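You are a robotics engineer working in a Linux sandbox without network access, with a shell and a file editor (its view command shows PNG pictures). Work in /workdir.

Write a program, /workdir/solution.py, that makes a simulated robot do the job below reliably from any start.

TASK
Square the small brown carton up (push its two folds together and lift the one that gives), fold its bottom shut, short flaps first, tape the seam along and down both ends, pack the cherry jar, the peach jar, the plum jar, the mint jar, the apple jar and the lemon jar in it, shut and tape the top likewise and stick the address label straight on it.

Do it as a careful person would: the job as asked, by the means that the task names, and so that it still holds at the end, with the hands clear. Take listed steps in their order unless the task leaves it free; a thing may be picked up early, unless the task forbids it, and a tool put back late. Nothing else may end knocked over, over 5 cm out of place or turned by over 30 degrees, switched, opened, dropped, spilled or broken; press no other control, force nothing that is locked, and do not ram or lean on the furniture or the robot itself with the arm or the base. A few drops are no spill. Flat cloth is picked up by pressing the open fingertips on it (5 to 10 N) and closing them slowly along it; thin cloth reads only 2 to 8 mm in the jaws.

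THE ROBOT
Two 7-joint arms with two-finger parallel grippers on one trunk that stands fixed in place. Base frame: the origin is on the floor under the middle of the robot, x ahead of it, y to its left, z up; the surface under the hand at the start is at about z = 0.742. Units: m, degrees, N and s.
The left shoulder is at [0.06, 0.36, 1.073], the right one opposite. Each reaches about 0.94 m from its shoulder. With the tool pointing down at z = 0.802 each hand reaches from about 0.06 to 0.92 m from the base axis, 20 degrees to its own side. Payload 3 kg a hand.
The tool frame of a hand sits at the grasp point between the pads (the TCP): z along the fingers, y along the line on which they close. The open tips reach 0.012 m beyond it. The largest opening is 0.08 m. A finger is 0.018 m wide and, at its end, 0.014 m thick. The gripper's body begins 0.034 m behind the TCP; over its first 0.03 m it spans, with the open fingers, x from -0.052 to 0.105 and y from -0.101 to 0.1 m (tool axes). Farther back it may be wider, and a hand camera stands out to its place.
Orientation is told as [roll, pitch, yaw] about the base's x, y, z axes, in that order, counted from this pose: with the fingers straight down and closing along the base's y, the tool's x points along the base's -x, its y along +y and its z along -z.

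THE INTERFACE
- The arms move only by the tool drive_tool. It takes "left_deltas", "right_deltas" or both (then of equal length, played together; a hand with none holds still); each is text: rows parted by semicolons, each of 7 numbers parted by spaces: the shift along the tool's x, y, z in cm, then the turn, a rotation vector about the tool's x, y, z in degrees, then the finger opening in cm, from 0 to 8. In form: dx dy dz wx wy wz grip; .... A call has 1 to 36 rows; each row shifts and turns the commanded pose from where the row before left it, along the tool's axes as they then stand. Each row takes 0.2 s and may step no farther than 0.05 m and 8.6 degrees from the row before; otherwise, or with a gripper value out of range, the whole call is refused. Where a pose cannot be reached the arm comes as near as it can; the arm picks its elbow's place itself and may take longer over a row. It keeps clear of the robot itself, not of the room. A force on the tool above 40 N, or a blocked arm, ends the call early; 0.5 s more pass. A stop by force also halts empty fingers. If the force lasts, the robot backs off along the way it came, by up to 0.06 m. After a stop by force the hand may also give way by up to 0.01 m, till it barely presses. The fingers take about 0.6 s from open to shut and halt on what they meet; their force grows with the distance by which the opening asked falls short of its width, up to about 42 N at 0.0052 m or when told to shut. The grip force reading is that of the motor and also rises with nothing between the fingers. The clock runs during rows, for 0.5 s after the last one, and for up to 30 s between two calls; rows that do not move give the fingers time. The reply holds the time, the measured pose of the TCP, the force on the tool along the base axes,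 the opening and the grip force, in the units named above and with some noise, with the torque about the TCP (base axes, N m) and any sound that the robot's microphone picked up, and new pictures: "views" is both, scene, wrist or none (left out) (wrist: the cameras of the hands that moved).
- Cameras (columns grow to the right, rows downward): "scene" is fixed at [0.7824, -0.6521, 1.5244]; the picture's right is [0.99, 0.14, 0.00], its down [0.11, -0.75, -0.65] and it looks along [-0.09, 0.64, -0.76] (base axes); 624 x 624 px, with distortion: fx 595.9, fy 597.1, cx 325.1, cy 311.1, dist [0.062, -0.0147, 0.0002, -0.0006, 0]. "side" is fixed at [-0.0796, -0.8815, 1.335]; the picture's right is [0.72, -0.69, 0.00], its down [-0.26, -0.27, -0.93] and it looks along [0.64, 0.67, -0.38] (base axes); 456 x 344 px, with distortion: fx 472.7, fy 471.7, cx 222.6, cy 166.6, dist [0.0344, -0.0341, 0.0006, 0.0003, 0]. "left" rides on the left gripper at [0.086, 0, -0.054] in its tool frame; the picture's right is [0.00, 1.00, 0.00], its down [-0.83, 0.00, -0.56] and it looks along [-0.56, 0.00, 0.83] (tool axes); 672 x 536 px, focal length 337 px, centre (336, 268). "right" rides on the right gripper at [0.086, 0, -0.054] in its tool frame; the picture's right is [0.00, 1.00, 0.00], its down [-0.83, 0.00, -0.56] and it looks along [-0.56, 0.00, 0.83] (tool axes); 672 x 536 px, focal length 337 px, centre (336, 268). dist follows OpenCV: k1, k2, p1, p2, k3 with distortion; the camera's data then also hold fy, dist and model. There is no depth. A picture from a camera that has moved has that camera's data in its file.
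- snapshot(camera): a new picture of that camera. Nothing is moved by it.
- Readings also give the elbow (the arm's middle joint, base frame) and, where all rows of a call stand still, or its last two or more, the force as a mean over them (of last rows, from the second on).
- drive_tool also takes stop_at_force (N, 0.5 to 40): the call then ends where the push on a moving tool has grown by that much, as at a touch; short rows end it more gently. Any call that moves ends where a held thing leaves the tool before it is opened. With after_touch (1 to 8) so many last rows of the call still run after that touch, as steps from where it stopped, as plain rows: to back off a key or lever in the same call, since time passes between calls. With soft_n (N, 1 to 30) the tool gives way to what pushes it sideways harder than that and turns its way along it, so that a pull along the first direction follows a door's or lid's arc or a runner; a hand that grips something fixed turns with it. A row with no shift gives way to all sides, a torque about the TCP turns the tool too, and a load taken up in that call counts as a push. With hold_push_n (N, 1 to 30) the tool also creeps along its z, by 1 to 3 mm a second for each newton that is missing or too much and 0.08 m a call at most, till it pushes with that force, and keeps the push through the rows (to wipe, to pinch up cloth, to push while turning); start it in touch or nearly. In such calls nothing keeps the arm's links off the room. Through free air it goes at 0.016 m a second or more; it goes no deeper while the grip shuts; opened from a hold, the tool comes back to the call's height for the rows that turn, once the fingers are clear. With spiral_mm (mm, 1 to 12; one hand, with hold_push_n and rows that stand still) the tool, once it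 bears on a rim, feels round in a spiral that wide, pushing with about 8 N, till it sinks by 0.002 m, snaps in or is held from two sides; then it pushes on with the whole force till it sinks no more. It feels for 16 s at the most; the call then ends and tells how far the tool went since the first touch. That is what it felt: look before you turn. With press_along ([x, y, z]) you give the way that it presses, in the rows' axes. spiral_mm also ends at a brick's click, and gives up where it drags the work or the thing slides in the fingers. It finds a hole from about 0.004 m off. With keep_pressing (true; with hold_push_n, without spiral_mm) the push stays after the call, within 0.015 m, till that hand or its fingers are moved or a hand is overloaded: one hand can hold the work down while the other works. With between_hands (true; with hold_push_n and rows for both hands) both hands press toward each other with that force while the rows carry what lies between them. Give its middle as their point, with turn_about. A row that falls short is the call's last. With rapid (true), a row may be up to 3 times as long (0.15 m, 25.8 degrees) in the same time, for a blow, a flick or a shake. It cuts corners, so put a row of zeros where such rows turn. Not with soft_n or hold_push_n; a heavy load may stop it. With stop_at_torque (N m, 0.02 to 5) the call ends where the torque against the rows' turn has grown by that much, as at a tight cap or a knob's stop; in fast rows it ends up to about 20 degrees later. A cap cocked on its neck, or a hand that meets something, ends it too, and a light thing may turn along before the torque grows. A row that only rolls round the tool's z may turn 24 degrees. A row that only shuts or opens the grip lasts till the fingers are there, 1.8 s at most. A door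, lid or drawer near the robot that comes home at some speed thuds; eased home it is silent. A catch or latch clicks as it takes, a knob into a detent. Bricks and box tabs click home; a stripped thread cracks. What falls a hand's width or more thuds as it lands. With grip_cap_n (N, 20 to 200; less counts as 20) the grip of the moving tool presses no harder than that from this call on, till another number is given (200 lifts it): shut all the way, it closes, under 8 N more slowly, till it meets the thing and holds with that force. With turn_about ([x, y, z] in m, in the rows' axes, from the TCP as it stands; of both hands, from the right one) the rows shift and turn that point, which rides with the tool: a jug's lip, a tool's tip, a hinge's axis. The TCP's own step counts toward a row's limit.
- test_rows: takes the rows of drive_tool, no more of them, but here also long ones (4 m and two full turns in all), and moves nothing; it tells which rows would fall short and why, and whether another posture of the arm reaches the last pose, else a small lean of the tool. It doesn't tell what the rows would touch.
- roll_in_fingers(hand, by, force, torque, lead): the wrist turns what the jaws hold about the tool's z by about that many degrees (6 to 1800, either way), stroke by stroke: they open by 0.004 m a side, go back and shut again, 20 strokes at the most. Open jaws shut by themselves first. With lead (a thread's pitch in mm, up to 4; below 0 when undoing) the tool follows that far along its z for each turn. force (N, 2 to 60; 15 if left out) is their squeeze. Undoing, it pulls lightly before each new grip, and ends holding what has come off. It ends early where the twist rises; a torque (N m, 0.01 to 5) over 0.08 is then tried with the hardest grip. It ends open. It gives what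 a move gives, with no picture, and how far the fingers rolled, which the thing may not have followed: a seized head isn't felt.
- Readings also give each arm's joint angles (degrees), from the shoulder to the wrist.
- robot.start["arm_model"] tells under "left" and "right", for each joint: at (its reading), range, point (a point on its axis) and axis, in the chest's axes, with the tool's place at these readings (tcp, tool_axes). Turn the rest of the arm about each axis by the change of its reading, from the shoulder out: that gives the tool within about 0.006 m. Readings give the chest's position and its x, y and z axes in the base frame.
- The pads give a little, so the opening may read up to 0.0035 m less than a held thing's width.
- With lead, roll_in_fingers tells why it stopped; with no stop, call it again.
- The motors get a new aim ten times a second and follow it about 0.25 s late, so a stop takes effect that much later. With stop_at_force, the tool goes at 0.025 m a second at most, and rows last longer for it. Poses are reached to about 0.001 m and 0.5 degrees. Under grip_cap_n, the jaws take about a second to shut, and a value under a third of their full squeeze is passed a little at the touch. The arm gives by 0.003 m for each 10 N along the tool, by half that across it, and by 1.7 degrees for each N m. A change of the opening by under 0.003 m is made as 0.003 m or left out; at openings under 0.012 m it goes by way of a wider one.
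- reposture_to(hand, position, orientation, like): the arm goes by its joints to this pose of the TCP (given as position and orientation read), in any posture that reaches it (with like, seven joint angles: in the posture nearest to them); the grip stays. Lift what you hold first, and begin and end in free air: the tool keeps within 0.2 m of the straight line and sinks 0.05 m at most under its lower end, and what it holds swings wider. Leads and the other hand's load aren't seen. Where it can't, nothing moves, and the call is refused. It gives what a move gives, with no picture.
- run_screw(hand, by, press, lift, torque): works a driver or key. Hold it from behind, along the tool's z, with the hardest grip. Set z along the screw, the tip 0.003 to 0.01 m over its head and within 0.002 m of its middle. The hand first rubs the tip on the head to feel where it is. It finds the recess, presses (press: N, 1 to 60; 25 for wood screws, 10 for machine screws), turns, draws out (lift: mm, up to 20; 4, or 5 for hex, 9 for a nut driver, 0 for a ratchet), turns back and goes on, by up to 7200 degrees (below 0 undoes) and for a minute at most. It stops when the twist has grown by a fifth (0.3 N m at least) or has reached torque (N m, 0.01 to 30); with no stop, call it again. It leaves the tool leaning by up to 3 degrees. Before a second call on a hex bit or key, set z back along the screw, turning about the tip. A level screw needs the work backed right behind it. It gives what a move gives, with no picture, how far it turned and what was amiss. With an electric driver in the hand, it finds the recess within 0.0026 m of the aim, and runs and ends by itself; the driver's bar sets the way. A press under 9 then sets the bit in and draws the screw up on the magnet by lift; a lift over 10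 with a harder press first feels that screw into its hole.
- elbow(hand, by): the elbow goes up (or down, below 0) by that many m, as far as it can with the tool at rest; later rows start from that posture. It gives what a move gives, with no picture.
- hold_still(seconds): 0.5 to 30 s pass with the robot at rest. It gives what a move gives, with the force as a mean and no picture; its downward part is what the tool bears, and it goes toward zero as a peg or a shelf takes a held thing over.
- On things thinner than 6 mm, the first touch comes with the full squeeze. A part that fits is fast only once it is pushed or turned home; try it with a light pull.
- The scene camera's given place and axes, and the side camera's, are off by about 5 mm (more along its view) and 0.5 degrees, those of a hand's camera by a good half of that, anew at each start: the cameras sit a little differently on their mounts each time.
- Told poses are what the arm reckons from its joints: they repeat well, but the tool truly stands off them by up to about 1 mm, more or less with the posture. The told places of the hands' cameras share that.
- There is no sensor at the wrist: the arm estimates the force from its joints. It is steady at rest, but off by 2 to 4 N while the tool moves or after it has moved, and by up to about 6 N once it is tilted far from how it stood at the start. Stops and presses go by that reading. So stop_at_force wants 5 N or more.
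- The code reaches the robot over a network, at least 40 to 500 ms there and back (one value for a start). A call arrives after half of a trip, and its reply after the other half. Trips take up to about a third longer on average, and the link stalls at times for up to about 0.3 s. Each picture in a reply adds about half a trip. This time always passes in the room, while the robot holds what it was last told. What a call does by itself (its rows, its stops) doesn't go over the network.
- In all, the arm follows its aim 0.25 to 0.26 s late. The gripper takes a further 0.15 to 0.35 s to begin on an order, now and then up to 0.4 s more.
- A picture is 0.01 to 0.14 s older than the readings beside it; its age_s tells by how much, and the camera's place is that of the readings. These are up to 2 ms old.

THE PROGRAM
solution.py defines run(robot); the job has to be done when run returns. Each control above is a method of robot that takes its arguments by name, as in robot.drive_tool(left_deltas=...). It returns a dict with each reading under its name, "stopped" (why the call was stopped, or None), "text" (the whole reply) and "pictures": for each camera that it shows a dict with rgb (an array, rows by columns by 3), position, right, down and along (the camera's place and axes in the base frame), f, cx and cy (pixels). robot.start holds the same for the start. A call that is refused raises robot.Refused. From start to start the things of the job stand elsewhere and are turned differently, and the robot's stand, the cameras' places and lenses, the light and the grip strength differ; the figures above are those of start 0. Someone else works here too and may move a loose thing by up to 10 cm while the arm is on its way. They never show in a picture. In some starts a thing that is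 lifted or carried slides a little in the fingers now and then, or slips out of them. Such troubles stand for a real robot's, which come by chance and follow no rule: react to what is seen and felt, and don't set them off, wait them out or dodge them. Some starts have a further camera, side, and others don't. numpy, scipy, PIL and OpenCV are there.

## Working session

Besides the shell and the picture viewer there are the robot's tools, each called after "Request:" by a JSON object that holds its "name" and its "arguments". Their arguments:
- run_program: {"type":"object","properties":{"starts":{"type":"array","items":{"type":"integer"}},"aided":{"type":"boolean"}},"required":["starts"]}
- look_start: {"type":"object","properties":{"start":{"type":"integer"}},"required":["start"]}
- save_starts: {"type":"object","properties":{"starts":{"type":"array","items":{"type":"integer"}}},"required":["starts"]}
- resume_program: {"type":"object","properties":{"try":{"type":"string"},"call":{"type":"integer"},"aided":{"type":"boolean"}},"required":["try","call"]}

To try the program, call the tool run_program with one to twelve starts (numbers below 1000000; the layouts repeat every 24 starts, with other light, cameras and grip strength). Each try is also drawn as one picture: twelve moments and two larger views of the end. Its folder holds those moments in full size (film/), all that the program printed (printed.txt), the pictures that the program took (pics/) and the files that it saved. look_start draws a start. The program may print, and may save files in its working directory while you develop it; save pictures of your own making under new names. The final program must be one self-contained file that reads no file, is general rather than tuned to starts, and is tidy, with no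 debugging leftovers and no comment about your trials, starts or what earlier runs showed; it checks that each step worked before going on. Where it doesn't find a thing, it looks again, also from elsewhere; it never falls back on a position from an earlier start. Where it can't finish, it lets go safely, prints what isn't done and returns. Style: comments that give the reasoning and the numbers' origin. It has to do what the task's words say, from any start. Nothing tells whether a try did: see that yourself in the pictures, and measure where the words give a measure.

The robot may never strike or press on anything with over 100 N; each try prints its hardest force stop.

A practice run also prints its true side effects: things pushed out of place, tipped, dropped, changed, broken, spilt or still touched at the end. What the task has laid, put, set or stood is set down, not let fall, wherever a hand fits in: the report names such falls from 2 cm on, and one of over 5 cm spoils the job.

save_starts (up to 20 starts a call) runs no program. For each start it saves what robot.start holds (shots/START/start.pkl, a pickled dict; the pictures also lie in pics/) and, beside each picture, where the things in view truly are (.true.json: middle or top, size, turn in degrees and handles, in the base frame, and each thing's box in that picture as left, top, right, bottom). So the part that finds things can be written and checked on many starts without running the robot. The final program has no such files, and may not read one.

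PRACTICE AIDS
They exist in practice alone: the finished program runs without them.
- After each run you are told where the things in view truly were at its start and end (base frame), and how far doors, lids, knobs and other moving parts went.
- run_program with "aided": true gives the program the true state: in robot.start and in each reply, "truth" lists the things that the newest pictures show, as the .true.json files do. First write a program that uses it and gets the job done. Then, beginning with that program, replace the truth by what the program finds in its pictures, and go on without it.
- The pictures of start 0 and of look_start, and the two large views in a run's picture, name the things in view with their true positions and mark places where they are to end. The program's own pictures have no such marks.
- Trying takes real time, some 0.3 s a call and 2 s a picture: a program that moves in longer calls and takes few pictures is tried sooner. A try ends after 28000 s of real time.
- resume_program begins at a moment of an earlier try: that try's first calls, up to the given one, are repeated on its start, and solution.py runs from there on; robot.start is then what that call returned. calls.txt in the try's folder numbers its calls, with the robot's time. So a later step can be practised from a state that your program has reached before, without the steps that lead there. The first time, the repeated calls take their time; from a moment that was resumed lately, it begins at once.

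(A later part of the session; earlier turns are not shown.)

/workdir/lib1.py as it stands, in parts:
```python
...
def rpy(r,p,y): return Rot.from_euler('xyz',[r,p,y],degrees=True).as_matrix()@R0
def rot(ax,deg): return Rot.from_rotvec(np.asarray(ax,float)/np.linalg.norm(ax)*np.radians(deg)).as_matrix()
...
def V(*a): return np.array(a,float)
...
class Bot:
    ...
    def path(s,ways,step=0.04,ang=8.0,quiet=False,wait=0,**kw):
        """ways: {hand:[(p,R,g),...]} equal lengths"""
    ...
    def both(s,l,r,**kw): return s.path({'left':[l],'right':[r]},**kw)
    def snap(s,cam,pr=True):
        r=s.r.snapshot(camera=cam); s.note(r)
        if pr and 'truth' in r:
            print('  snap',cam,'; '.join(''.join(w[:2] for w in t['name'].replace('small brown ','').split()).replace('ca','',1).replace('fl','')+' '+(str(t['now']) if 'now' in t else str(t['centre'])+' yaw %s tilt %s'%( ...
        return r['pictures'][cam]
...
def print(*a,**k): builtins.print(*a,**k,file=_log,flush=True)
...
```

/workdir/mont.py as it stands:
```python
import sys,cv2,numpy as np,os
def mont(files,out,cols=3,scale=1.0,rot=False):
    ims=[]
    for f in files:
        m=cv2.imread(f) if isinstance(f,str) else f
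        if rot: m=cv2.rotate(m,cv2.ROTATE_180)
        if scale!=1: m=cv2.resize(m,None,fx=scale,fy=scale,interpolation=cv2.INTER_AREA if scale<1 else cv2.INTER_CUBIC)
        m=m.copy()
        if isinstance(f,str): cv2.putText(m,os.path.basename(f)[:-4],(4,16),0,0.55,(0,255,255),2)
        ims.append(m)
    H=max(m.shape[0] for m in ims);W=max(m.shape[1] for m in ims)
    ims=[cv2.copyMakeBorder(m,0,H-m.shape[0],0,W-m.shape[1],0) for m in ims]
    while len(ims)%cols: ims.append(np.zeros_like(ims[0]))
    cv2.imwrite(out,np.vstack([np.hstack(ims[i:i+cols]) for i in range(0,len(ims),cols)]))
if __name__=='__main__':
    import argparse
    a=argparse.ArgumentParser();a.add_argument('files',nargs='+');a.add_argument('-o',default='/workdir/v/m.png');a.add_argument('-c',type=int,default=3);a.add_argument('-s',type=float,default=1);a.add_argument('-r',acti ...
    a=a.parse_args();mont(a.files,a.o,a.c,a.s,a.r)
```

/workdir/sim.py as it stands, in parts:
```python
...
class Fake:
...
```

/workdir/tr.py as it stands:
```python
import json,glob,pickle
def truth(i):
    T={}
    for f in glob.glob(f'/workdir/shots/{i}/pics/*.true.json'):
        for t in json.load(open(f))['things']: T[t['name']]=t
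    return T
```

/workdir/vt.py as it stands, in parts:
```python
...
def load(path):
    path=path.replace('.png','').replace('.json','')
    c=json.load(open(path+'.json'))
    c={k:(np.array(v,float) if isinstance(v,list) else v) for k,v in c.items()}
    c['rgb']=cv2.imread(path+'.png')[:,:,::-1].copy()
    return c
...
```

View /workdir/v/m.png

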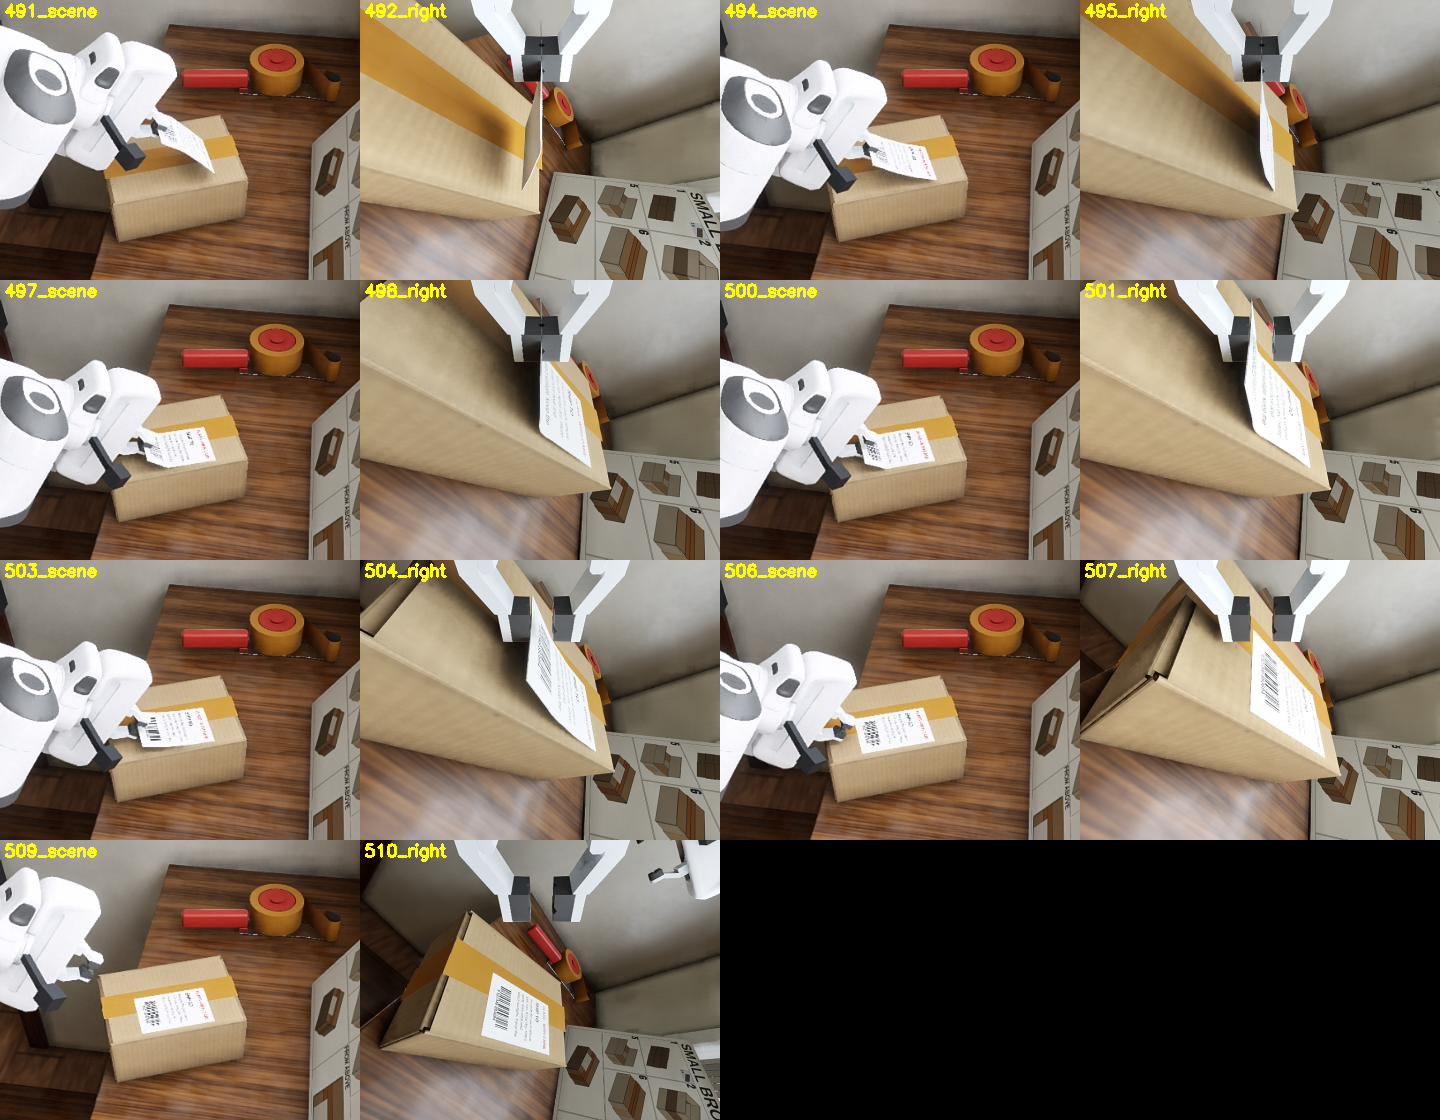

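```bash
cd /workdir
for r in 017 018 019 020 022; do echo "## $r"; cat runs/${r}_start0/solution.py | grep -v '^import\|^from'; done
```

```text
## 017
def run(robot):
    b=Bot(robot)
    c=V(0.677,0.045,0.744); yaw=0
    Rc=rot(Z,yaw); a=Rc@Y; e=Rc@X
    tip=V(-0.009,0,0.012); hook=V(0,-0.04,0.012); pad=V(0,0.04,0.012)
    def L(d,h,lean=7): 
        RL=rot(e,-lean)@Rc@rpy(0,0,-90)
        t=c+a*(0.105-d); t[2]=h; return (t-RL@tip,RL,0)
    def R(d,h,lean=10,pt=hook): 
        RR=rot(e,lean)@Rc@rpy(0,0,0)
        t=c-a*(0.255-d); t[2]=h; return (t-RR@pt,RR,8)
    def tips(): print('   tips',b.pose('left')[0]+b.pose('left')[1]@tip,*[b.pose('right')[0]+b.pose('right')[1]@q for q in (hook,pad)])
    b.both(L(-0.015,0.80),R(-0.015,0.80),quiet=True)
    hl,hr=0.7447,0.7505
    b.both(L(-0.015,hl),R(-0.015,hr),step=0.02,wait=1,quiet=True)
    b.both(L(0.012,hl),R(0.012,hr),step=0.005,wait=1); tips()
    def at(ph):
        pre=np.interp(ph,[2,8,20,40,120],[0.012,0.012,0.006,0.003,0.002])
        lean=np.interp(ph,[30,70],[7,26])
        low=np.interp(ph,[20,60,72,78],[0,0.008,0.009,0.014])
        return (L(pre,0.7447+0.018*(sind(lean)-sind(7)),lean), R(pre+0.15*(1-cosd(ph))-np.interp(ph,[10,90],[0,0.003]),0.7453+0.15*sind(ph)-low))
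    def go(p0,p1):
        w=[at(p) for p in np.arange(p0,p1+0.1,2)]
        b.path({'left':[x[0] for x in w],'right':[x[1] for x in w]},step=0.01,wait=1); tips(); b.snap('left')
    go(4,20); 
    if b.T['carton left wall']['now']<10: return
    go(22,60); go(62,78)
    b.snap('scene')
    b.move('left',b.cmd['left'][0]+a*0.03+Z*0.02,step=0.01,wait=1); b.snap('left')
    b.move('left',b.cmd['left'][0]+a*0.12+Z*0.2); b.snap('left')
    def top(ph,pre=None):
        pre=np.interp(ph,[78,100,125],[0.003,0.003,0.0]) if pre is None else pre
        return R(0.079+0.15*(1-cosd(ph))-0.001,0.748+0.15*sind(ph)-pre,np.interp(ph,[78,100],[10,-5]),pad)
    for p0,p1 in ((80,100),(102,120),(122,136)):
        b.path({'right':[top(p) for p in np.arange(p0,p1+0.1,2)]},step=0.01,wait=1); tips(); b.snap('left')
    b.snap('scene')
    b.path({'right':[top(p,-0.004) for p in np.arange(132,89,-3)]},step=0.01,wait=1); b.snap('left')
    b.move('right',b.cmd['right'][0]+Z*0.05); b.snap('left'); b.still(5); b.snap('left')
## 018
def run(robot):
    b=Bot(robot)
    c=V(0.677,0.045,0.744); yaw=0
    Rc=rot(Z,yaw); a=Rc@Y; e=Rc@X
    tip=V(-0.009,0,0.012); hook=V(0,-0.04,0.012); pad=V(0,0.04,0.012)
    def L(d,h,lean=7): 
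        RL=rot(e,-lean)@Rc@rpy(0,0,-90)
        t=c+a*(0.105-d); t[2]=h; return (t-RL@tip,RL,0)
    def R(d,h,lean=15,pt=hook): 
        RR=rot(e,lean)@Rc@rpy(0,0,0)
        t=c-a*(0.255-d); t[2]=h; return (t-RR@pt,RR,8)
    def tips(): print('   tips',b.pose('left')[0]+b.pose('left')[1]@tip,*[b.pose('right')[0]+b.pose('right')[1]@q for q in (hook,pad)])
    b.both(L(-0.015,0.80),R(-0.015,0.80),quiet=True)
    hl,hr=0.7447,0.7505
    b.both(L(-0.015,hl),R(-0.015,hr),step=0.02,wait=1,quiet=True)
    b.both(L(0.012,hl),R(0.012,hr),step=0.005,wait=1); tips()
    def at(ph,off=0):
        pre=np.interp(ph,[2,8,20,40,120],[0.012,0.012,0.006,0.002,0.002])
        low=np.interp(ph,[20,60,90],[0,0.004,0.006])
        back=max(0,0.037-0.057/np.tan(np.radians(ph)))
        return (L(pre-back,0.7447), R(pre+0.15*(1-cosd(ph))-np.interp(ph,[10,90],[0,0.003])-off,0.7453+0.15*sind(ph)-low))
    def go(p0,p1):
        w=[at(p) for p in np.arange(p0,p1+0.1,2)]
        b.path({'left':[x[0] for x in w],'right':[x[1] for x in w]},step=0.01,wait=1); tips(); b.snap('right')
    def back(p1):
        w=[at(p,0.008) for p in np.arange(p1,25,-3)]
        b.path({'left':[x[0] for x in w],'right':[x[1] for x in w]},step=0.02,wait=1); tips(); print('RELEASED'); b.snap('right')
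    go(4,20); 
    if b.T['carton left wall']['now']<10: return
    go(22,60); go(62,92); back(92)
    go(26,92); b.still(20); b.snap('right'); back(92)
    go(26,100); back(100)
## 019
def run(robot):
    b=Bot(robot)
    b.both((b.cmd['left'][0]+Y*0.015,None,None),(b.cmd['right'][0]+V(0,-0.03,0.03),None,None),step=0.005)
    b.both((b.cmd['left'][0]+Z*0.1,None,None),(b.cmd['right'][0]+V(0,-0.03,0.1),None,None))
    b.snap('right'); b.still(20); b.snap('right')
## 020
def run(robot):
    b=Bot(robot)
    T=lambda a,psi=10: rot(Y,-a)@rot(X,psi)@rpy(0,0,-90)
    b.move('right',[0.55,-0.4,1.0],rpy(0,0,0))
    b.path({'left':[([0.58,0.1,0.97],T(0),5),([0.53,-0.02,0.92],T(45),5),([0.52,-0.02,0.834],T(90),5)]})
    b.snap('left')
    b.move('left',[0.572,-0.02,0.834],step=0.02)
    b.move('left',g=0,grip_cap_n=25)
    b.snap('scene')
    b.path({'left':[([0.575,-0.02,0.9],T(85),0),([0.62,-0.02,0.98],T(45),0),([0.70,-0.02,0.99],T(0),0)]},step=0.03,ang=6)
    b.snap('scene'); b.snap('side')
    b.move('left',[0.70,-0.02,0.742+0.243-0.0175],step=0.01,wait=1)
    b.snap('scene')
    b.move('left',g=5)
    b.move('left',[0.70,-0.02,1.08])
    b.snap('scene'); b.snap('side');b.snap('left')
## 022
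def run(robot):
    b=Bot(robot)
    cl=V(0.641,0.069,0.905); cr=V(0.639,-0.144,0.905)
    def pose(c,s,ang,g,up=0.058,ph=51):
        R=rpy(0,0,ph-90); n=R[:,1]; t=np.cross(n,Z)
        Q=rot(t,s*ang)
        return (c+Q@Z*up,Q@R,g)
    b.both(pose(cl,1,0,4,0.15),pose(cr,-1,0,4,0.15),quiet=True)
    b.both(pose(cl,1,0,4),pose(cr,-1,0,4),step=0.025,quiet=True)
    b.both(pose(cl,1,0,0),pose(cr,-1,0,0),grip_cap_n=25,quiet=True)
    w=np.arange(5,21,5)
    b.path({'left':[pose(cl,1,-a,0) for a in w],'right':[pose(cr,-1,-a,0) for a in w]},wait=1,quiet=True)
    p0=51
    for top in (120,150):
        w=np.arange(p0+5,top+1,5)
        b.path({'left':[pose(cl,1,-20,0,ph=p) for p in w],'right':[pose(cr,-1,-20,0,ph=p) for p in w]},wait=1); b.snap('scene')
        b.still(2)
        p0=top*0.55
        w=np.arange(top-5,p0-1,-5)
        b.path({'left':[pose(cl,1,-20,0,ph=p) for p in w],'right':[pose(cr,-1,-20,0,ph=p) for p in w]},wait=1)
        b.move('right',g=7); b.snap('scene')
        b.move('right',g=0); b.snap('scene')
```

```bash
cd /workdir; for r in 018 020 022; do echo "## $r"; cut -c1-200 runs/${r}_start0/log.txt | head -44; done
```

```text
## 018
   l [0.6786, 0.159, 0.7554] [-0.2, -6.3, -89.3] F [-0.2, 23.4, -1.6] T [-0.09, 0.1, 0.17] g 0.0 31.9 [-2, 47, 20, 102, -16, 32, -64]  
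   r [0.6791, -0.1738, 0.7721] [13.7, 0.2, -0.4] F [0.1, -21.2, -1.2] T [-0.42, 0.03, 0.04] g 0.08 0.6 [5, 43, 11, 106, 12, 30, 3]  
   tips [0.6787 0.1487 0.7445] [ 0.6788 -0.2098  0.751 ] [ 0.6794 -0.1321  0.7699]
   l [0.6776, 0.1592, 0.7551] [-0.2, -6.6, -89.5] F [-0.5, 12.6, -2.1] T [-0.2, 0.1, 0.2] g 0.0 32.2 [-3, 47, 21, 103, -16, 32, -64]  
   r [0.6785, -0.1654, 0.8191] [14.2, 0.1, -0.2] F [0.3, -9.5, -0.6] T [-0.17, 0.08, 0.03] g 0.08 0.1 [5, 37, 12, 107, 12, 34, 4]  
   tips [0.6776 0.1489 0.7442] [ 0.6783 -0.2012  0.7977] [ 0.6786 -0.1237  0.8173]
  snap right  [0.676, 0.044, 0.744] yaw -90.0 tilt 0; riwa 20.2; bawa 159.8; lewa 20.2; rito 0.0; ribo 0.0; bato 0.0; babo 0.0
   l [0.6775, 0.1641, 0.7557] [0.0, -7.1, -89.7] F [-0.4, 3.8, -0.8] T [-0.3, 0.04, 0.26] g 0.0 32.0 [-4, 47, 21, 103, -16, 31, -65]  
   r [0.6773, -0.1009, 0.8945] [14.4, 0.0, 0.0] F [-0.8, -4.9, -0.7] T [-0.14, -0.07, -0.06] g 0.08 0.2 [10, 32, 12, 104, 11, 41, 12]  
   tips [0.6776 0.1537 0.7449] [ 0.6773 -0.1367  0.8729] [ 0.6773 -0.0592  0.8928]
  snap right  [0.676, 0.047, 0.744] yaw -90.0 tilt 0; bawa 121.7; lewa 58.3; riwa 58.3; leto 0.0; bato 0.0; lebo 0.3; babo 0.0
   l [0.6784, 0.2011, 0.7588] [0.1, -8.0, -89.5] F [0.6, 7.1, 2.5] T [-0.44, -0.01, 0.24] g 0.0 31.7 [-8, 46, 22, 106, -15, 30, -69]  
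   r [0.6776, -0.022, 0.9174] [13.8, -0.1, -0.2] F [-4.3, -5.3, 10.1] T [-0.56, -0.15, -0.14] g 0.08 0.0 [16, 34, 12, 95, 8, 45, 21]  
   tips [0.6785 0.1905 0.7482] [ 0.6775 -0.058   0.8962] [0.6777 0.0197 0.9153]
  snap right  [0.676, 0.049, 0.744] yaw -90.0 tilt 0; bawa 90.9; lewa 89.1; riwa 89.1; leto 0.0; bato 0.0; babo 0.0; lebo 0.3
   l [0.677, 0.156, 0.7555] [-0.1, -6.9, -89.8] F [-0.5, 4.8, -0.2] T [-0.12, -0.1, 0.19] g 0.0 32.4 [-3, 47, 21, 103, -16, 31, -64]  
   r [0.677, -0.1636, 0.8329] [14.7, 0.0, 0.0] F [0.0, -1.0, -0.6] T [-0.17, 0.09, 0.01] g 0.08 0.0 [4, 35, 12, 108, 13, 35, 3]  
   tips [0.677  0.1456 0.7447] [ 0.677  -0.1992  0.8111] [ 0.677  -0.1219  0.8314]
RELEASED
  snap right  [0.675, 0.04, 0.744] yaw -90.0 tilt 0; riwa 26.6; bawa 153.4; lewa 26.7; rito 0.0; ribo 0.0; bato 0.0; babo 0.0
   l [0.6779, 0.1999, 0.7567] [0.1, -7.9, -89.6] F [-0.4, 7.0, 2.2] T [-0.26, -0.07, 0.0] g 0.0 31.8 [-8, 46, 22, 106, -16, 30, -69]  
   r [0.6776, -0.021, 0.9175] [14.0, -0.1, -0.1] F [-1.8, -3.6, 7.5] T [-0.59, -0.05, 0.07] g 0.08 0.1 [16, 34, 12, 95, 8, 45, 20]  
   tips [0.678  0.1893 0.7461] [ 0.6776 -0.0569  0.8962] [0.6777 0.0207 0.9155]
  snap right  [0.676, 0.046, 0.744] yaw -90.0 tilt 0; bawa 89.3; lewa 90.7; riwa 90.7; bato 0.0; leto 0.0; babo 0.0; lebo 0.3
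   l [0.678, 0.1997, 0.7566] [0.1, -7.8, -89.7] F [-0.7, 5.6, 2.4] T [-0.19, -0.06, -0.01] g 0.0 31.9 [-8, 46, 22, 106, -16, 30, -69]  
   r [0.6777, -0.0208, 0.9175] [14.1, -0.2, 0.0] F [-1.0, -3.1, 7.4] T [-0.56, -0.07, 0.07] g 0.08 0.2 [16, 34, 12, 95, 8, 45, 20]  
  snap right  [0.676, 0.045, 0.744] yaw -90.0 tilt 0; bawa 88.8; lewa 91.2; riwa 91.2; bato 0.0; leto 0.0; babo 0.0; lebo 0.3
   l [0.6767, 0.1551, 0.7553] [-0.1, -7.0, -89.8] F [-1.1, 2.4, 0.5] T [-0.14, 0.07, 0.18] g 0.0 31.8 [-3, 48, 21, 103, -16, 31, -64]  
   r [0.6769, -0.1627, 0.8323] [14.9, 0.0, 0.1] F [-1.5, -1.2, -0.1] T [0.14, -0.15, -0.11] g 0.08 0.1 [4, 35, 12, 108, 13, 35, 3]  
   tips [0.6767 0.1447 0.7445] [ 0.677  -0.1983  0.8104] [ 0.6768 -0.121   0.831 ]
RELEASED
  snap right  [0.675, 0.039, 0.744] yaw -90.0 tilt 0; riwa 32.9; bawa 147.1; lewa 32.9; rito 0.0; ribo 0.0; leto 0.0; bato 0.0
   l [0.6771, 0.2067, 0.7554] [-0.1, -8.0, -89.6] F [-1.5, 1.0, 2.1] T [-0.41, 0.11, 0.09] g 0.0 32.1 [-9, 46, 22, 106, -16, 30, -70]  
   r [0.6773, -0.0011, 0.9091] [14.5, 0.0, 0.0] F [-1.7, -7.5, 0.3] T [-0.06, -0.14, 0.04] g 0.08 0.0 [18, 37, 12, 93, 8, 44, 22]  
   tips [0.6772 0.1961 0.7448] [ 0.6773 -0.0368  0.8875] [0.6773 0.0406 0.9075]
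  snap right  [0.676, 0.031, 0.748] yaw -89.0 tilt 1; bawa 73.0; lewa 107.0; riwa 107.0; bato 0.0; leto 0.0; babo 0.0; lebo 0.3
   l [0.6775, 0.156, 0.755] [-0.1, -6.9, -89.8] F [-0.5, 5.4, 1.6] T [-0.31, 0.23, 0.15] g 0.0 32.0 [-3, 48, 21, 103, -16, 31, -64]  
   r [0.6764, -0.1611, 0.8368] [14.9, 0.0, 0.1] F [-1.3, 0.6, -0.8] T [-0.08, -0.08, 0.04] g 0.08 0.0 [5, 35, 12, 108, 14, 35, 3]  
   tips [0.6775 0.1456 0.7442] [ 0.6765 -0.1967  0.8149] [ 0.6763 -0.1194  0.8355]
RELEASED
  snap right  [0.676, 0.04, 0.744] yaw -90.0 tilt 0; riwa 35.0; bawa 145.0; lewa 35.0; ribo 0.0; rito 0.0; leto 0.0; lebo 0.3
## 020
   r [0.5496, -0.4005, 0.9994] [0.1, -0.3, 0.2] F [-0.8, 0.1, -1.4] T [-0.1, 0.06, 0.03] g 0.08 0.0 [-8, -4, 3, 135, 0, 49, -5]  
   l [0.5203, -0.0192, 0.8355] [90.0, 0.0, -80.0] F [4.8, 0.3, 2.3] T [-0.61, 0.53, 0.15] g 0.0502 0.1 [46, 41, 11, 122, -116, 89, 71]  
  snap left  [0.676, 0.04, 0.744] yaw -90.0 tilt 0; babo 0.0; frbo 0.1; lebo 0.3; ribo 0.0; bawa 145.0; lewa 35.0; riwa 35.0
   l [0.5718, -0.019, 0.8346] [89.8, 0.2, -80.2] F [4.4, 1.5, 1.8] T [-0.3, 0.54, -0.01] g 0.0502 0.1 [44, 43, 8, 116, -120, 84, 69]  
   l [0.5719, -0.0193, 0.8347] [89.9, 0.1, -80.3] F [4.5, 1.3, 1.7] T [-0.3, 0.5, -0.01] g 0.0034 25.6 [44, 43, 8, 116, -120, 84, 69]  
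  snap scene  [0.676, 0.039, 0.744] yaw -90.0 tilt 0; babo -0.1; frbo 0.1; lebo 0.3; ribo 0.0; bawa 144.6; lewa 35.4; riwa 35.4
   l [0.7002, -0.0207, 0.9898] [-0.1, 10.0, -90.2] F [-0.9, 0.8, -1.9] T [-0.01, -0.12, -0.03] g 0.0034 25.8 [18, 49, 26, 59, -27, 82, -48]  
  snap scene  [0.58, 0.009, 0.881] yaw -90.0 tilt 88; babo -1.8; lebo 0.3; bawa 127.9; frbo 0.1; ribo 0.0; lewa 52.1; riwa 52.1
  snap side  [0.58, 0.01, 0.882] yaw -90.0 tilt 88; babo -1.8; lebo 0.3; bawa 127.9; frbo 0.1; ribo 0.0; lewa 52.1; riwa 52.1
   l [0.7007, -0.0199, 0.9691] [0.0, 9.7, -90.2] F [-0.8, 3.0, 2.0] T [-0.35, -0.03, 0.03] g 0.0034 25.6 [18, 49, 25, 62, -27, 79, -47]  
  snap scene  [0.58, 0.01, 0.864] yaw -90.0 tilt 90; babo -0.2; lebo 0.3; bawa 128.4; frbo 0.1; ribo 0.0; lewa 51.6; riwa 51.6
   l [0.7, -0.0196, 0.9683] [-0.2, 10.1, -90.1] F [-0.9, 0.8, -1.0] T [-0.01, 0.02, -0.06] g 0.0496 0.0 [18, 49, 25, 62, -27, 80, -47]  
   l [0.7008, -0.0201, 1.0804] [-0.2, 9.9, -90.1] F [0.4, 0.3, -1.4] T [0.14, 0.16, 0.12] g 0.0496 0.0 [22, 50, 24, 43, -26, 96, -52]  
  snap scene  [0.58, 0.01, 0.863] yaw -90.0 tilt 90; babo -0.0; lebo 0.3; frbo 0.1; ribo 0.0; bawa 129.0; lewa 51.0; riwa 51.0
  snap side  [0.58, 0.01, 0.863] yaw -90.0 tilt 90; babo -0.0; lebo 0.3; frbo 0.1; ribo 0.0; bawa 129.0; lewa 51.0; riwa 51.0
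  snap left  [0.58, 0.01, 0.863] yaw -90.0 tilt 90; babo -0.0; lebo 0.3; frbo 0.1; ribo 0.0; bawa 129.0; lewa 51.0; riwa 51.0
## 022
   l [0.6329, 0.0863, 0.9598] [-20.0, -0.2, 25.6] F [0.1, -1.5, 1.0] T [0.23, 0.24, 0.2] g 0.0034 25.7 [4, 18, 20, 119, 14, 30, 37]  
   r [0.6474, -0.1614, 0.9603] [19.9, 0.1, 25.6] F [-2.2, 1.2, -1.8] T [-0.04, -0.19, -0.26] g 0.0034 25.6 [-12, 24, 29, 107, 10, 56, -16]  
  snap scene  [0.57, -0.07, 0.863] yaw -91.0 tilt 90; lebo -19.6; ribo -19.5; lewa 116.5; riwa 116.5; babo -0.0; frbo 0.1; bawa 63.5
   l [0.6328, 0.0862, 0.9598] [-20.0, -0.2, 25.5] F [0.1, -1.2, 1.3] T [0.26, 0.19, 0.21] g 0.0034 25.7 [4, 18, 20, 119, 14, 30, 37]  
   r [0.6474, -0.1616, 0.9603] [19.9, 0.1, 25.5] F [-2.4, 0.9, -2.1] T [-0.05, -0.17, -0.28] g 0.0034 25.2 [-12, 24, 29, 107, 10, 56, -16]  
   l [0.6483, 0.0868, 0.9601] [-19.9, -0.2, -20.3] F [-0.7, 0.7, 0.0] T [-0.08, -0.12, 0.15] g 0.0034 25.2 [-5, 27, 29, 104, 9, 52, -5]  
   r [0.6324, -0.1629, 0.9603] [19.5, 0.1, -20.3] F [-2.6, 1.1, -3.3] T [-0.03, -0.21, -0.15] g 0.0034 25.4 [-7, 14, 24, 122, 18, 34, 22]  
   r [0.6326, -0.1631, 0.9603] [19.8, 0.3, -20.3] F [-2.3, -0.8, -2.7] T [0.09, -0.18, -0.11] g 0.0701 0.2 [-7, 14, 24, 122, 18, 34, 22]  
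  snap scene  [0.566, -0.015, 0.873] yaw -90.0 tilt 92; ribo -8.2; lebo -14.3; riwa 70.4; lewa 70.4; frbo 0.1; babo -0.0; bawa 109.6
   r [0.6324, -0.1622, 0.9601] [19.8, 0.1, -20.1] F [-1.7, 2.6, -2.7] T [-0.22, -0.12, -0.17] g 0.0034 42.5 [-7, 14, 24, 123, 18, 34, 22]  
  snap scene  [0.564, -0.014, 0.868] yaw -92.0 tilt 91; ribo -21.5; lebo -17.8; riwa 71.6; lewa 71.6; babo -0.0; frbo 0.1; bawa 108.4
   l [0.6239, 0.0782, 0.9603] [-19.6, 0.2, 55.1] F [-3.7, -2.5, -0.4] T [-0.06, 0.33, -0.39] g 0.0053 27.7 [17, 15, 10, 123, 2, 22, 79]  
   r [0.6567, -0.1552, 0.9618] [19.8, 0.0, 54.8] F [3.8, 3.0, -1.5] T [-0.11, -0.16, -0.67] g 0.0053 27.5 [-10, 31, 30, 95, 1, 70, -38]  
  snap scene  [0.586, -0.097, 0.868] yaw -89.0 tilt 88; ribo -20.9; lebo -16.0; riwa 135.0; babo -0.0; frbo 0.1; lewa 135.0; bawa 45.0
   l [0.6239, 0.0782, 0.9603] [-19.6, 0.2, 55.1] F [-3.7, -2.4, -0.2] T [-0.04, 0.32, -0.4] g 0.0053 26.5 [17, 15, 10, 123, 2, 22, 79]  
   r [0.6567, -0.1552, 0.9618] [19.8, 0.0, 54.8] F [3.8, 3.1, -1.7] T [-0.12, -0.14, -0.66] g 0.0056 27.6 [-10, 31, 30, 95, 1, 70, -38]  
   l [0.6437, 0.0874, 0.961] [-20.2, -0.3, -5.0] F [-1.3, 0.8, 1.0] T [0.03, -0.37, 0.18] g 0.0034 23.6 [-3, 23, 26, 110, 13, 44, 7]  
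   r [0.6371, -0.163, 0.9612] [19.7, 0.3, -5.3] F [0.5, -1.3, -3.3] T [0.3, 0.32, -0.05] g 0.0034 23.0 [-8, 17, 25, 118, 18, 42, 8]  
   r [0.6369, -0.163, 0.962] [19.9, -0.1, -5.3] F [0.2, -3.6, -3.7] T [0.52, 0.02, -0.09] g 0.0704 0.0 [-8, 17, 25, 118, 18, 41, 7]  
  snap scene  [0.559, -0.034, 0.873] yaw -92.0 tilt 91; ribo -9.4; lebo -15.5; riwa 86.6; lewa 86.6; frbo 0.1; babo -0.0; rito 0.0
   r [0.637, -0.163, 0.9609] [20.0, 0.1, -5.5] F [0.0, -0.2, -4.9] T [0.36, -0.03, -0.2] g 0.0034 41.9 [-8, 17, 25, 118, 18, 41, 7]  
  snap scene  [0.558, -0.036, 0.871] yaw -92.0 tilt 91; ribo -22.5; lebo -17.4; riwa 86.6; lewa 86.6; babo -0.0; frbo 0.1; bawa 93.4
```

```bash
cd /workdir; python3 - <<'E'
import cv2
from mont import mont
ims=[]
for i in range(24):
    m=cv2.rotate(cv2.imread(f'shots/{i}/pics/000_left.png'),cv2.ROTATE_180); m=cv2.resize(m,None,fx=0.46,fy=0.46,interpolation=cv2.INTER_AREA); cv2.putText(m,str(i),(4,16),0,0.55,(0,255,255),2); ims.append(m)
mont(ims,'v/m.png',cols=6)
E
```

```text
(no output)
```

View /workdir/v/m.png

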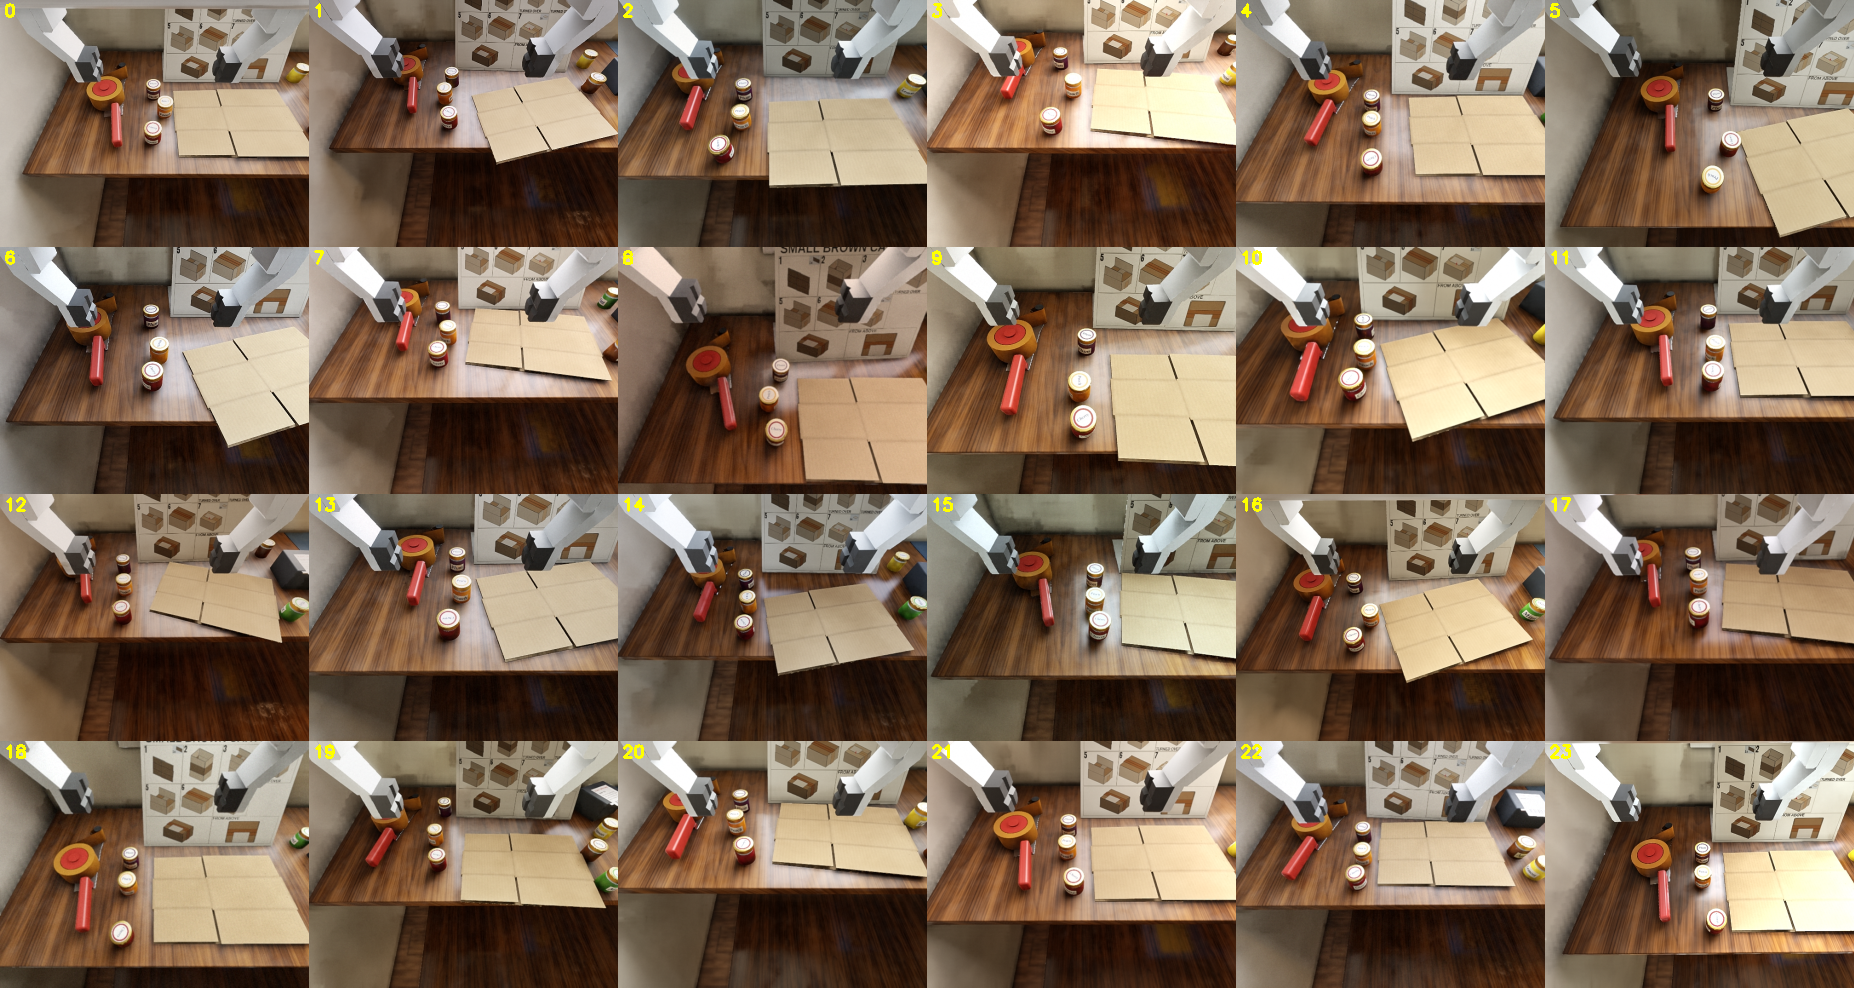

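Request:
{"name": "save_starts", "arguments": {"starts": [24,25,29,34,48,53,1000,5003]}}

```text
shots/24: start.pkl, pics/000_scene.true.json, pics/000_right.true.json, pics/000_left.true.json, pics/000_side.true.json
shots/25: start.pkl, pics/000_scene.true.json, pics/000_right.true.json, pics/000_left.true.json, pics/000_side.true.json
shots/29: start.pkl, pics/000_scene.true.json, pics/000_right.true.json, pics/000_left.true.json, pics/000_side.true.json
shots/34: start.pkl, pics/000_scene.true.json, pics/000_right.true.json, pics/000_left.true.json, pics/000_side.true.json
shots/48: start.pkl, pics/000_scene.true.json, pics/000_right.true.json, pics/000_left.true.json, pics/000_side.true.json
shots/53: start.pkl, pics/000_scene.true.json, pics/000_right.true.json, pics/000_left.true.json, pics/000_side.true.json
shots/1000: start.pkl, pics/000_scene.true.json, pics/000_right.true.json, pics/000_left.true.json, pics/000_side.true.json
shots/5003: start.pkl, pics/000_scene.true.json, pics/000_right.true.json, pics/000_left.true.json, pics/000_side.true.json
```

```bash
cd /workdir; python3 - <<'E'
import pickle,numpy as np
from lib1 import rpy
from tr import truth
np.set_printoptions(precision=3,suppress=True,linewidth=200)
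for i in list(range(24))+[24,25,29,34,48,53,1000,5003]:
    s=pickle.load(open(f'shots/{i}/start.pkl','rb')); T=truth(i); o=[]
    for h in('left','right'):
        c=s['pictures'][h]; R=rpy(*s[h+'_orientation']); p=np.array(s[h+'_position'])
        o+=[R.T@(np.array(c['position'])-p),(R.T@np.array(c['along']))[:2],c['f'],c['rgb'].shape[:2]]
    g=T.get('red tape gun')
    print(i,*o[:4],o[4],np.array(s['left_position']),np.array(s['right_position']),T['small brown carton']['centre'],T['small brown carton']['yaw'],g and (g['handles'][0],g['yaw']),list(s['pictures']), [k for k in c if k not in('rgb','position','right','down','along','f','cx','cy')])
E
```

```text
0 [ 0.086 -0.    -0.054] [-0.563 -0.   ] 337.2 (536, 672) [ 0.086 -0.001 -0.055] [0.524 0.208 1.068] [ 0.552 -0.304  1.077] [0.71, 0.045, 0.744] -90.0 None ['scene', 'right', 'left', 'side'] ['age_s']
1 [ 0.087  0.    -0.054] [-0.564  0.001] 337.2 (536, 672) [ 0.088  0.    -0.054] [0.453 0.324 1.072] [ 0.521 -0.115  1.059] [0.642, 0.169, 0.744] -77.0 None ['scene', 'right', 'left', 'side'] ['age_s']
2 [ 0.086 -0.    -0.054] [-0.563  0.003] 337.2 (536, 672) [ 0.087  0.    -0.054] [0.536 0.2   1.037] [ 0.576 -0.266  1.088] [0.644, 0.107, 0.744] -89.0 None ['scene', 'right', 'left', 'side'] ['age_s']
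3 [ 0.086 -0.    -0.054] [-0.561  0.001] 337.2 (536, 672) [ 0.085 -0.    -0.054] [0.477 0.221 1.02 ] [ 0.513 -0.197  1.079] [0.699, 0.082, 0.744] -97.0 None ['scene', 'right', 'left', 'side'] ['age_s']
4 [ 0.086 -0.001 -0.054] [-0.562 -0.002] 337.2 (536, 672) [ 0.086 -0.001 -0.055] [0.587 0.276 1.05 ] [ 0.552 -0.148  1.089] [0.721, 0.116, 0.744] -90.0 None ['scene', 'right', 'left', 'side'] ['age_s']
5 [ 0.087  0.    -0.054] [-0.562 -0.002] 337.2 (536, 672) [ 0.087 -0.001 -0.055] [0.63  0.256 1.064] [ 0.532 -0.245  1.044] [0.67, 0.028, 0.744] -77.0 None ['scene', 'right', 'left', 'side'] ['age_s']
6 [ 0.086 -0.    -0.054] [-0.561 -0.   ] 337.2 (536, 672) [ 0.086 -0.    -0.055] [0.542 0.381 1.007] [ 0.551 -0.106  1.003] [0.641, 0.176, 0.744] -75.0 None ['scene', 'right', 'left', 'side'] ['age_s']Traceback (most recent call last):
  File "<stdin>", line 11, in <module>
KeyError: 'small brown carton'
```

```bash
cd /workdir; python3 - <<'E'
import pickle,numpy as np
from lib1 import rpy
from tr import truth
np.set_printoptions(precision=3,suppress=True,linewidth=200)
for i in [0,24,48,1,25,5,29,53,10,34,16,1000,11,5003]:
    s=pickle.load(open(f'shots/{i}/start.pkl','rb')); T=truth(i)
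    print(i,np.array(s['left_position']),np.array(s['right_position']),[(k[-9:],T[k]['centre'][:2],T[k]['yaw']) for k in('small brown carton','cherry jar','address label') if k in T],list(s['pictures']))
for i in range(24):
    T=truth(i); print(i,[(k.replace('small brown ',''),T[k]['centre'][:2],T[k]['yaw']) for k in T if k in('small brown carton','small brown carton inside','cherry jar','peach jar','plum jar','red tape gun')])
E
```

```text
0 [0.524 0.208 1.068] [ 0.552 -0.304  1.077] [('wn carton', [0.71, 0.045], -90.0), ('herry jar', [0.645, 0.215], -105.0), ('ess label', [0.76, -0.395], -90.0)] ['scene', 'right', 'left', 'side']
24 [0.509 0.187 1.064] [ 0.466 -0.293  1.032] [('wn carton', [0.71, 0.045], -90.0), ('herry jar', [0.645, 0.215], -105.0), ('ess label', [0.76, -0.395], -90.0)] ['scene', 'right', 'left', 'side']
48 [0.508 0.127 0.991] [ 0.589 -0.376  1.017] [('wn carton', [0.71, 0.045], -90.0), ('herry jar', [0.645, 0.215], -105.0), ('ess label', [0.76, -0.395], -90.0)] ['scene', 'right', 'left', 'side']
1 [0.453 0.324 1.072] [ 0.521 -0.115  1.059] [('wn carton', [0.642, 0.169], -77.0), ('herry jar', [0.625, 0.363], -122.0), ('ess label', [0.76, -0.245], -90.0)] ['scene', 'right', 'left', 'side']
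25 [0.471 0.262 1.075] [ 0.632 -0.123  1.071] [('wn carton', [0.642, 0.169], -77.0), ('herry jar', [0.625, 0.363], -122.0), ('ess label', [0.76, -0.245], -90.0)] ['scene', 'right', 'left', 'side']
5 [0.63  0.256 1.064] [ 0.532 -0.245  1.044] [('wn carton', [0.67, 0.028], -77.0), ('herry jar', [0.715, 0.182], 10.0), ('ess label', [0.783, -0.394], -91.0)] ['scene', 'right', 'left', 'side']
29 [0.538 0.164 1.061] [ 0.537 -0.29   1.001] [('wn carton', [0.67, 0.028], -77.0), ('herry jar', [0.714, 0.182], 10.0), ('ess label', [0.783, -0.393], -91.0)] ['scene', 'right', 'left', 'side']
53 [0.525 0.192 1.044] [ 0.468 -0.254  1.069] [('wn carton', [0.67, 0.028], -77.0), ('herry jar', [0.714, 0.182], 10.0), ('ess label', [0.783, -0.393], -91.0)] ['scene', 'right', 'left', 'side']
10 [0.545 0.289 0.992] [ 0.563 -0.169  1.035] [('wn carton', [0.66, 0.186], -74.0), ('herry jar', [0.614, 0.363], -24.0), ('ess label', [0.871, -0.216], -63.0)] ['scene', 'right', 'left', 'side']
34 [0.619 0.298 1.068] [ 0.502 -0.171  1.038] [('wn carton', [0.66, 0.186], -74.0), ('herry jar', [0.614, 0.364], -24.0), ('ess label', [0.872, -0.216], -63.0)] ['scene', 'right', 'left', 'side']
16 [0.531 0.291 1.066] [ 0.617 -0.168  0.991] [('wn carton', [0.662, 0.195], -73.0), ('herry jar', [0.611, 0.385], -68.0), ('ess label', [0.759, -0.227], -88.0)] ['scene', 'right', 'left', 'side']
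1000 [0.511 0.383 1.006] [ 0.568 -0.151  1.079] [('wn carton', [0.662, 0.195], -73.0), ('herry jar', [0.611, 0.385], -68.0), ('ess label', [0.759, -0.227], -88.0)] ['scene', 'right', 'left', 'side']
11 [0.537 0.386 1.005] [ 0.49  -0.16   1.012] [('wn carton', [0.71, 0.195], -90.0), ('herry jar', [0.626, 0.359], -3.0), ('ess label', [0.76, -0.245], -90.0)] ['scene', 'right', 'left', 'side']
5003 [0.502 0.307 1.01 ] [ 0.589 -0.198  1.071] [('wn carton', [0.71, 0.195], -90.0), ('herry jar', [0.626, 0.359], -3.0), ('ess label', [0.76, -0.245], -90.0)] ['scene', 'right', 'left', 'side']Traceback (most recent call last):
  File "<stdin>", line 9, in <module>
KeyError: 'centre'
```

```bash
cd /workdir
cat > solution.py <<'E'
import sys; sys.path.insert(0,'/workdir')
from lib1 import *
def run(robot,fake=None):
    b=Bot(robot)
    yc=fake if fake is not None else (b.T['carton left wall']['centre'][1]-0.105 if 'carton left wall' in b.T else b.T['carton']['centre'][1]-0.075)
    b.both((V(0.68,yc+0.2,1.05),rot(Y,22)@rpy(0,0,0),8),(V(0.68,yc-0.25,1.05),rot(Y,22)@rpy(0,0,0),8),wait=1,step=0.048)
    b.snap('left',False); b.snap('right',False)
    b.both((V(0.70,yc+0.24,1.04),rot(X,15)@rpy(0,0,-90),8),(V(0.70,yc-0.28,1.04),rot(X,-15)@rpy(0,0,90),8),wait=1,step=0.048)
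    b.snap('left',False); b.snap('right',False)
    if fake is None: pickle.dump(b.T,open('truth.pkl','wb'))
if __name__=='__main__':
    import sim
    for i,yc in((0,-.03),(5,-.05),(11,.12)):
        run(sim.Fake(pickle.load(open(f'shots/{i}/start.pkl','rb')),wall=0.56+yc),yc)
E
python3 solution.py; python3 -c "
from tr import truth
for i in range(24): print(i,[k[-14:] for k in truth(i) if k in('small brown carton','small brown carton left wall')],end=';')"
```

```text
  1 lr arms 229 wall 86 l[12,35,4,69,4,97,16] r[3,30,4,77,1,95,7]
  2 lr arms 193 wall 103 l[6,24,13,91,-20,72,-64] r[-3,19,13,97,-21,67,-72]
  1 lr arms 230 wall 68 l[12,36,7,67,3,98,18] r[4,29,1,78,1,95,5]
  2 lr arms 194 wall 86 l[6,25,16,89,-22,73,-62] r[-2,19,10,98,-20,66,-74]
  1 lr arms 229 wall 207 l[0,29,4,78,0,95,4] r[16,38,3,64,5,99,19]
  2 lr arms 193 wall 206 l[-7,18,12,99,-21,65,-76] r[12,27,12,86,-20,75,-61]
0 ['l brown carton', 'rton left wall'];1 ['l brown carton', 'rton left wall'];2 ['l brown carton', 'rton left wall'];3 ['l brown carton', 'rton left wall'];4 ['l brown carton', 'rton left wall'];5 ['l brown carton', 'rton left wall'];6 ['l brown carton', 'rton left wall'];7 ['rton left wall'];8 ['l brown carton', 'rton left wall'];9 ['l brown carton', 'rton left wall'];10 ['l brown carton', 'rton left wall'];11 ['l brown carton', 'rton left wall'];12 [];13 ['l brown carton', 'rton left wall'];14 ['l brown carton', 'rton left wall'];15 ['l brown carton', 'rton left wall'];16 ['l brown carton', 'rton left wall'];17 ['l brown carton', 'rton left wall'];18 ['l brown carton', 'rton left wall'];19 ['rton left wall'];20 [];21 ['l brown carton', 'rton left wall'];22 ['rton left wall'];23 ['l brown carton'];
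```

```bash
cd /workdir; python3 - <<'E'
s=open('solution.py').read()
s=s.replace("else b.T['carton']['centre'][1]-0.075)","else b.T['address label']['centre'][1]+0.33)")
open('solution.py','w').write(s)
E
```

```text
(no output)
```

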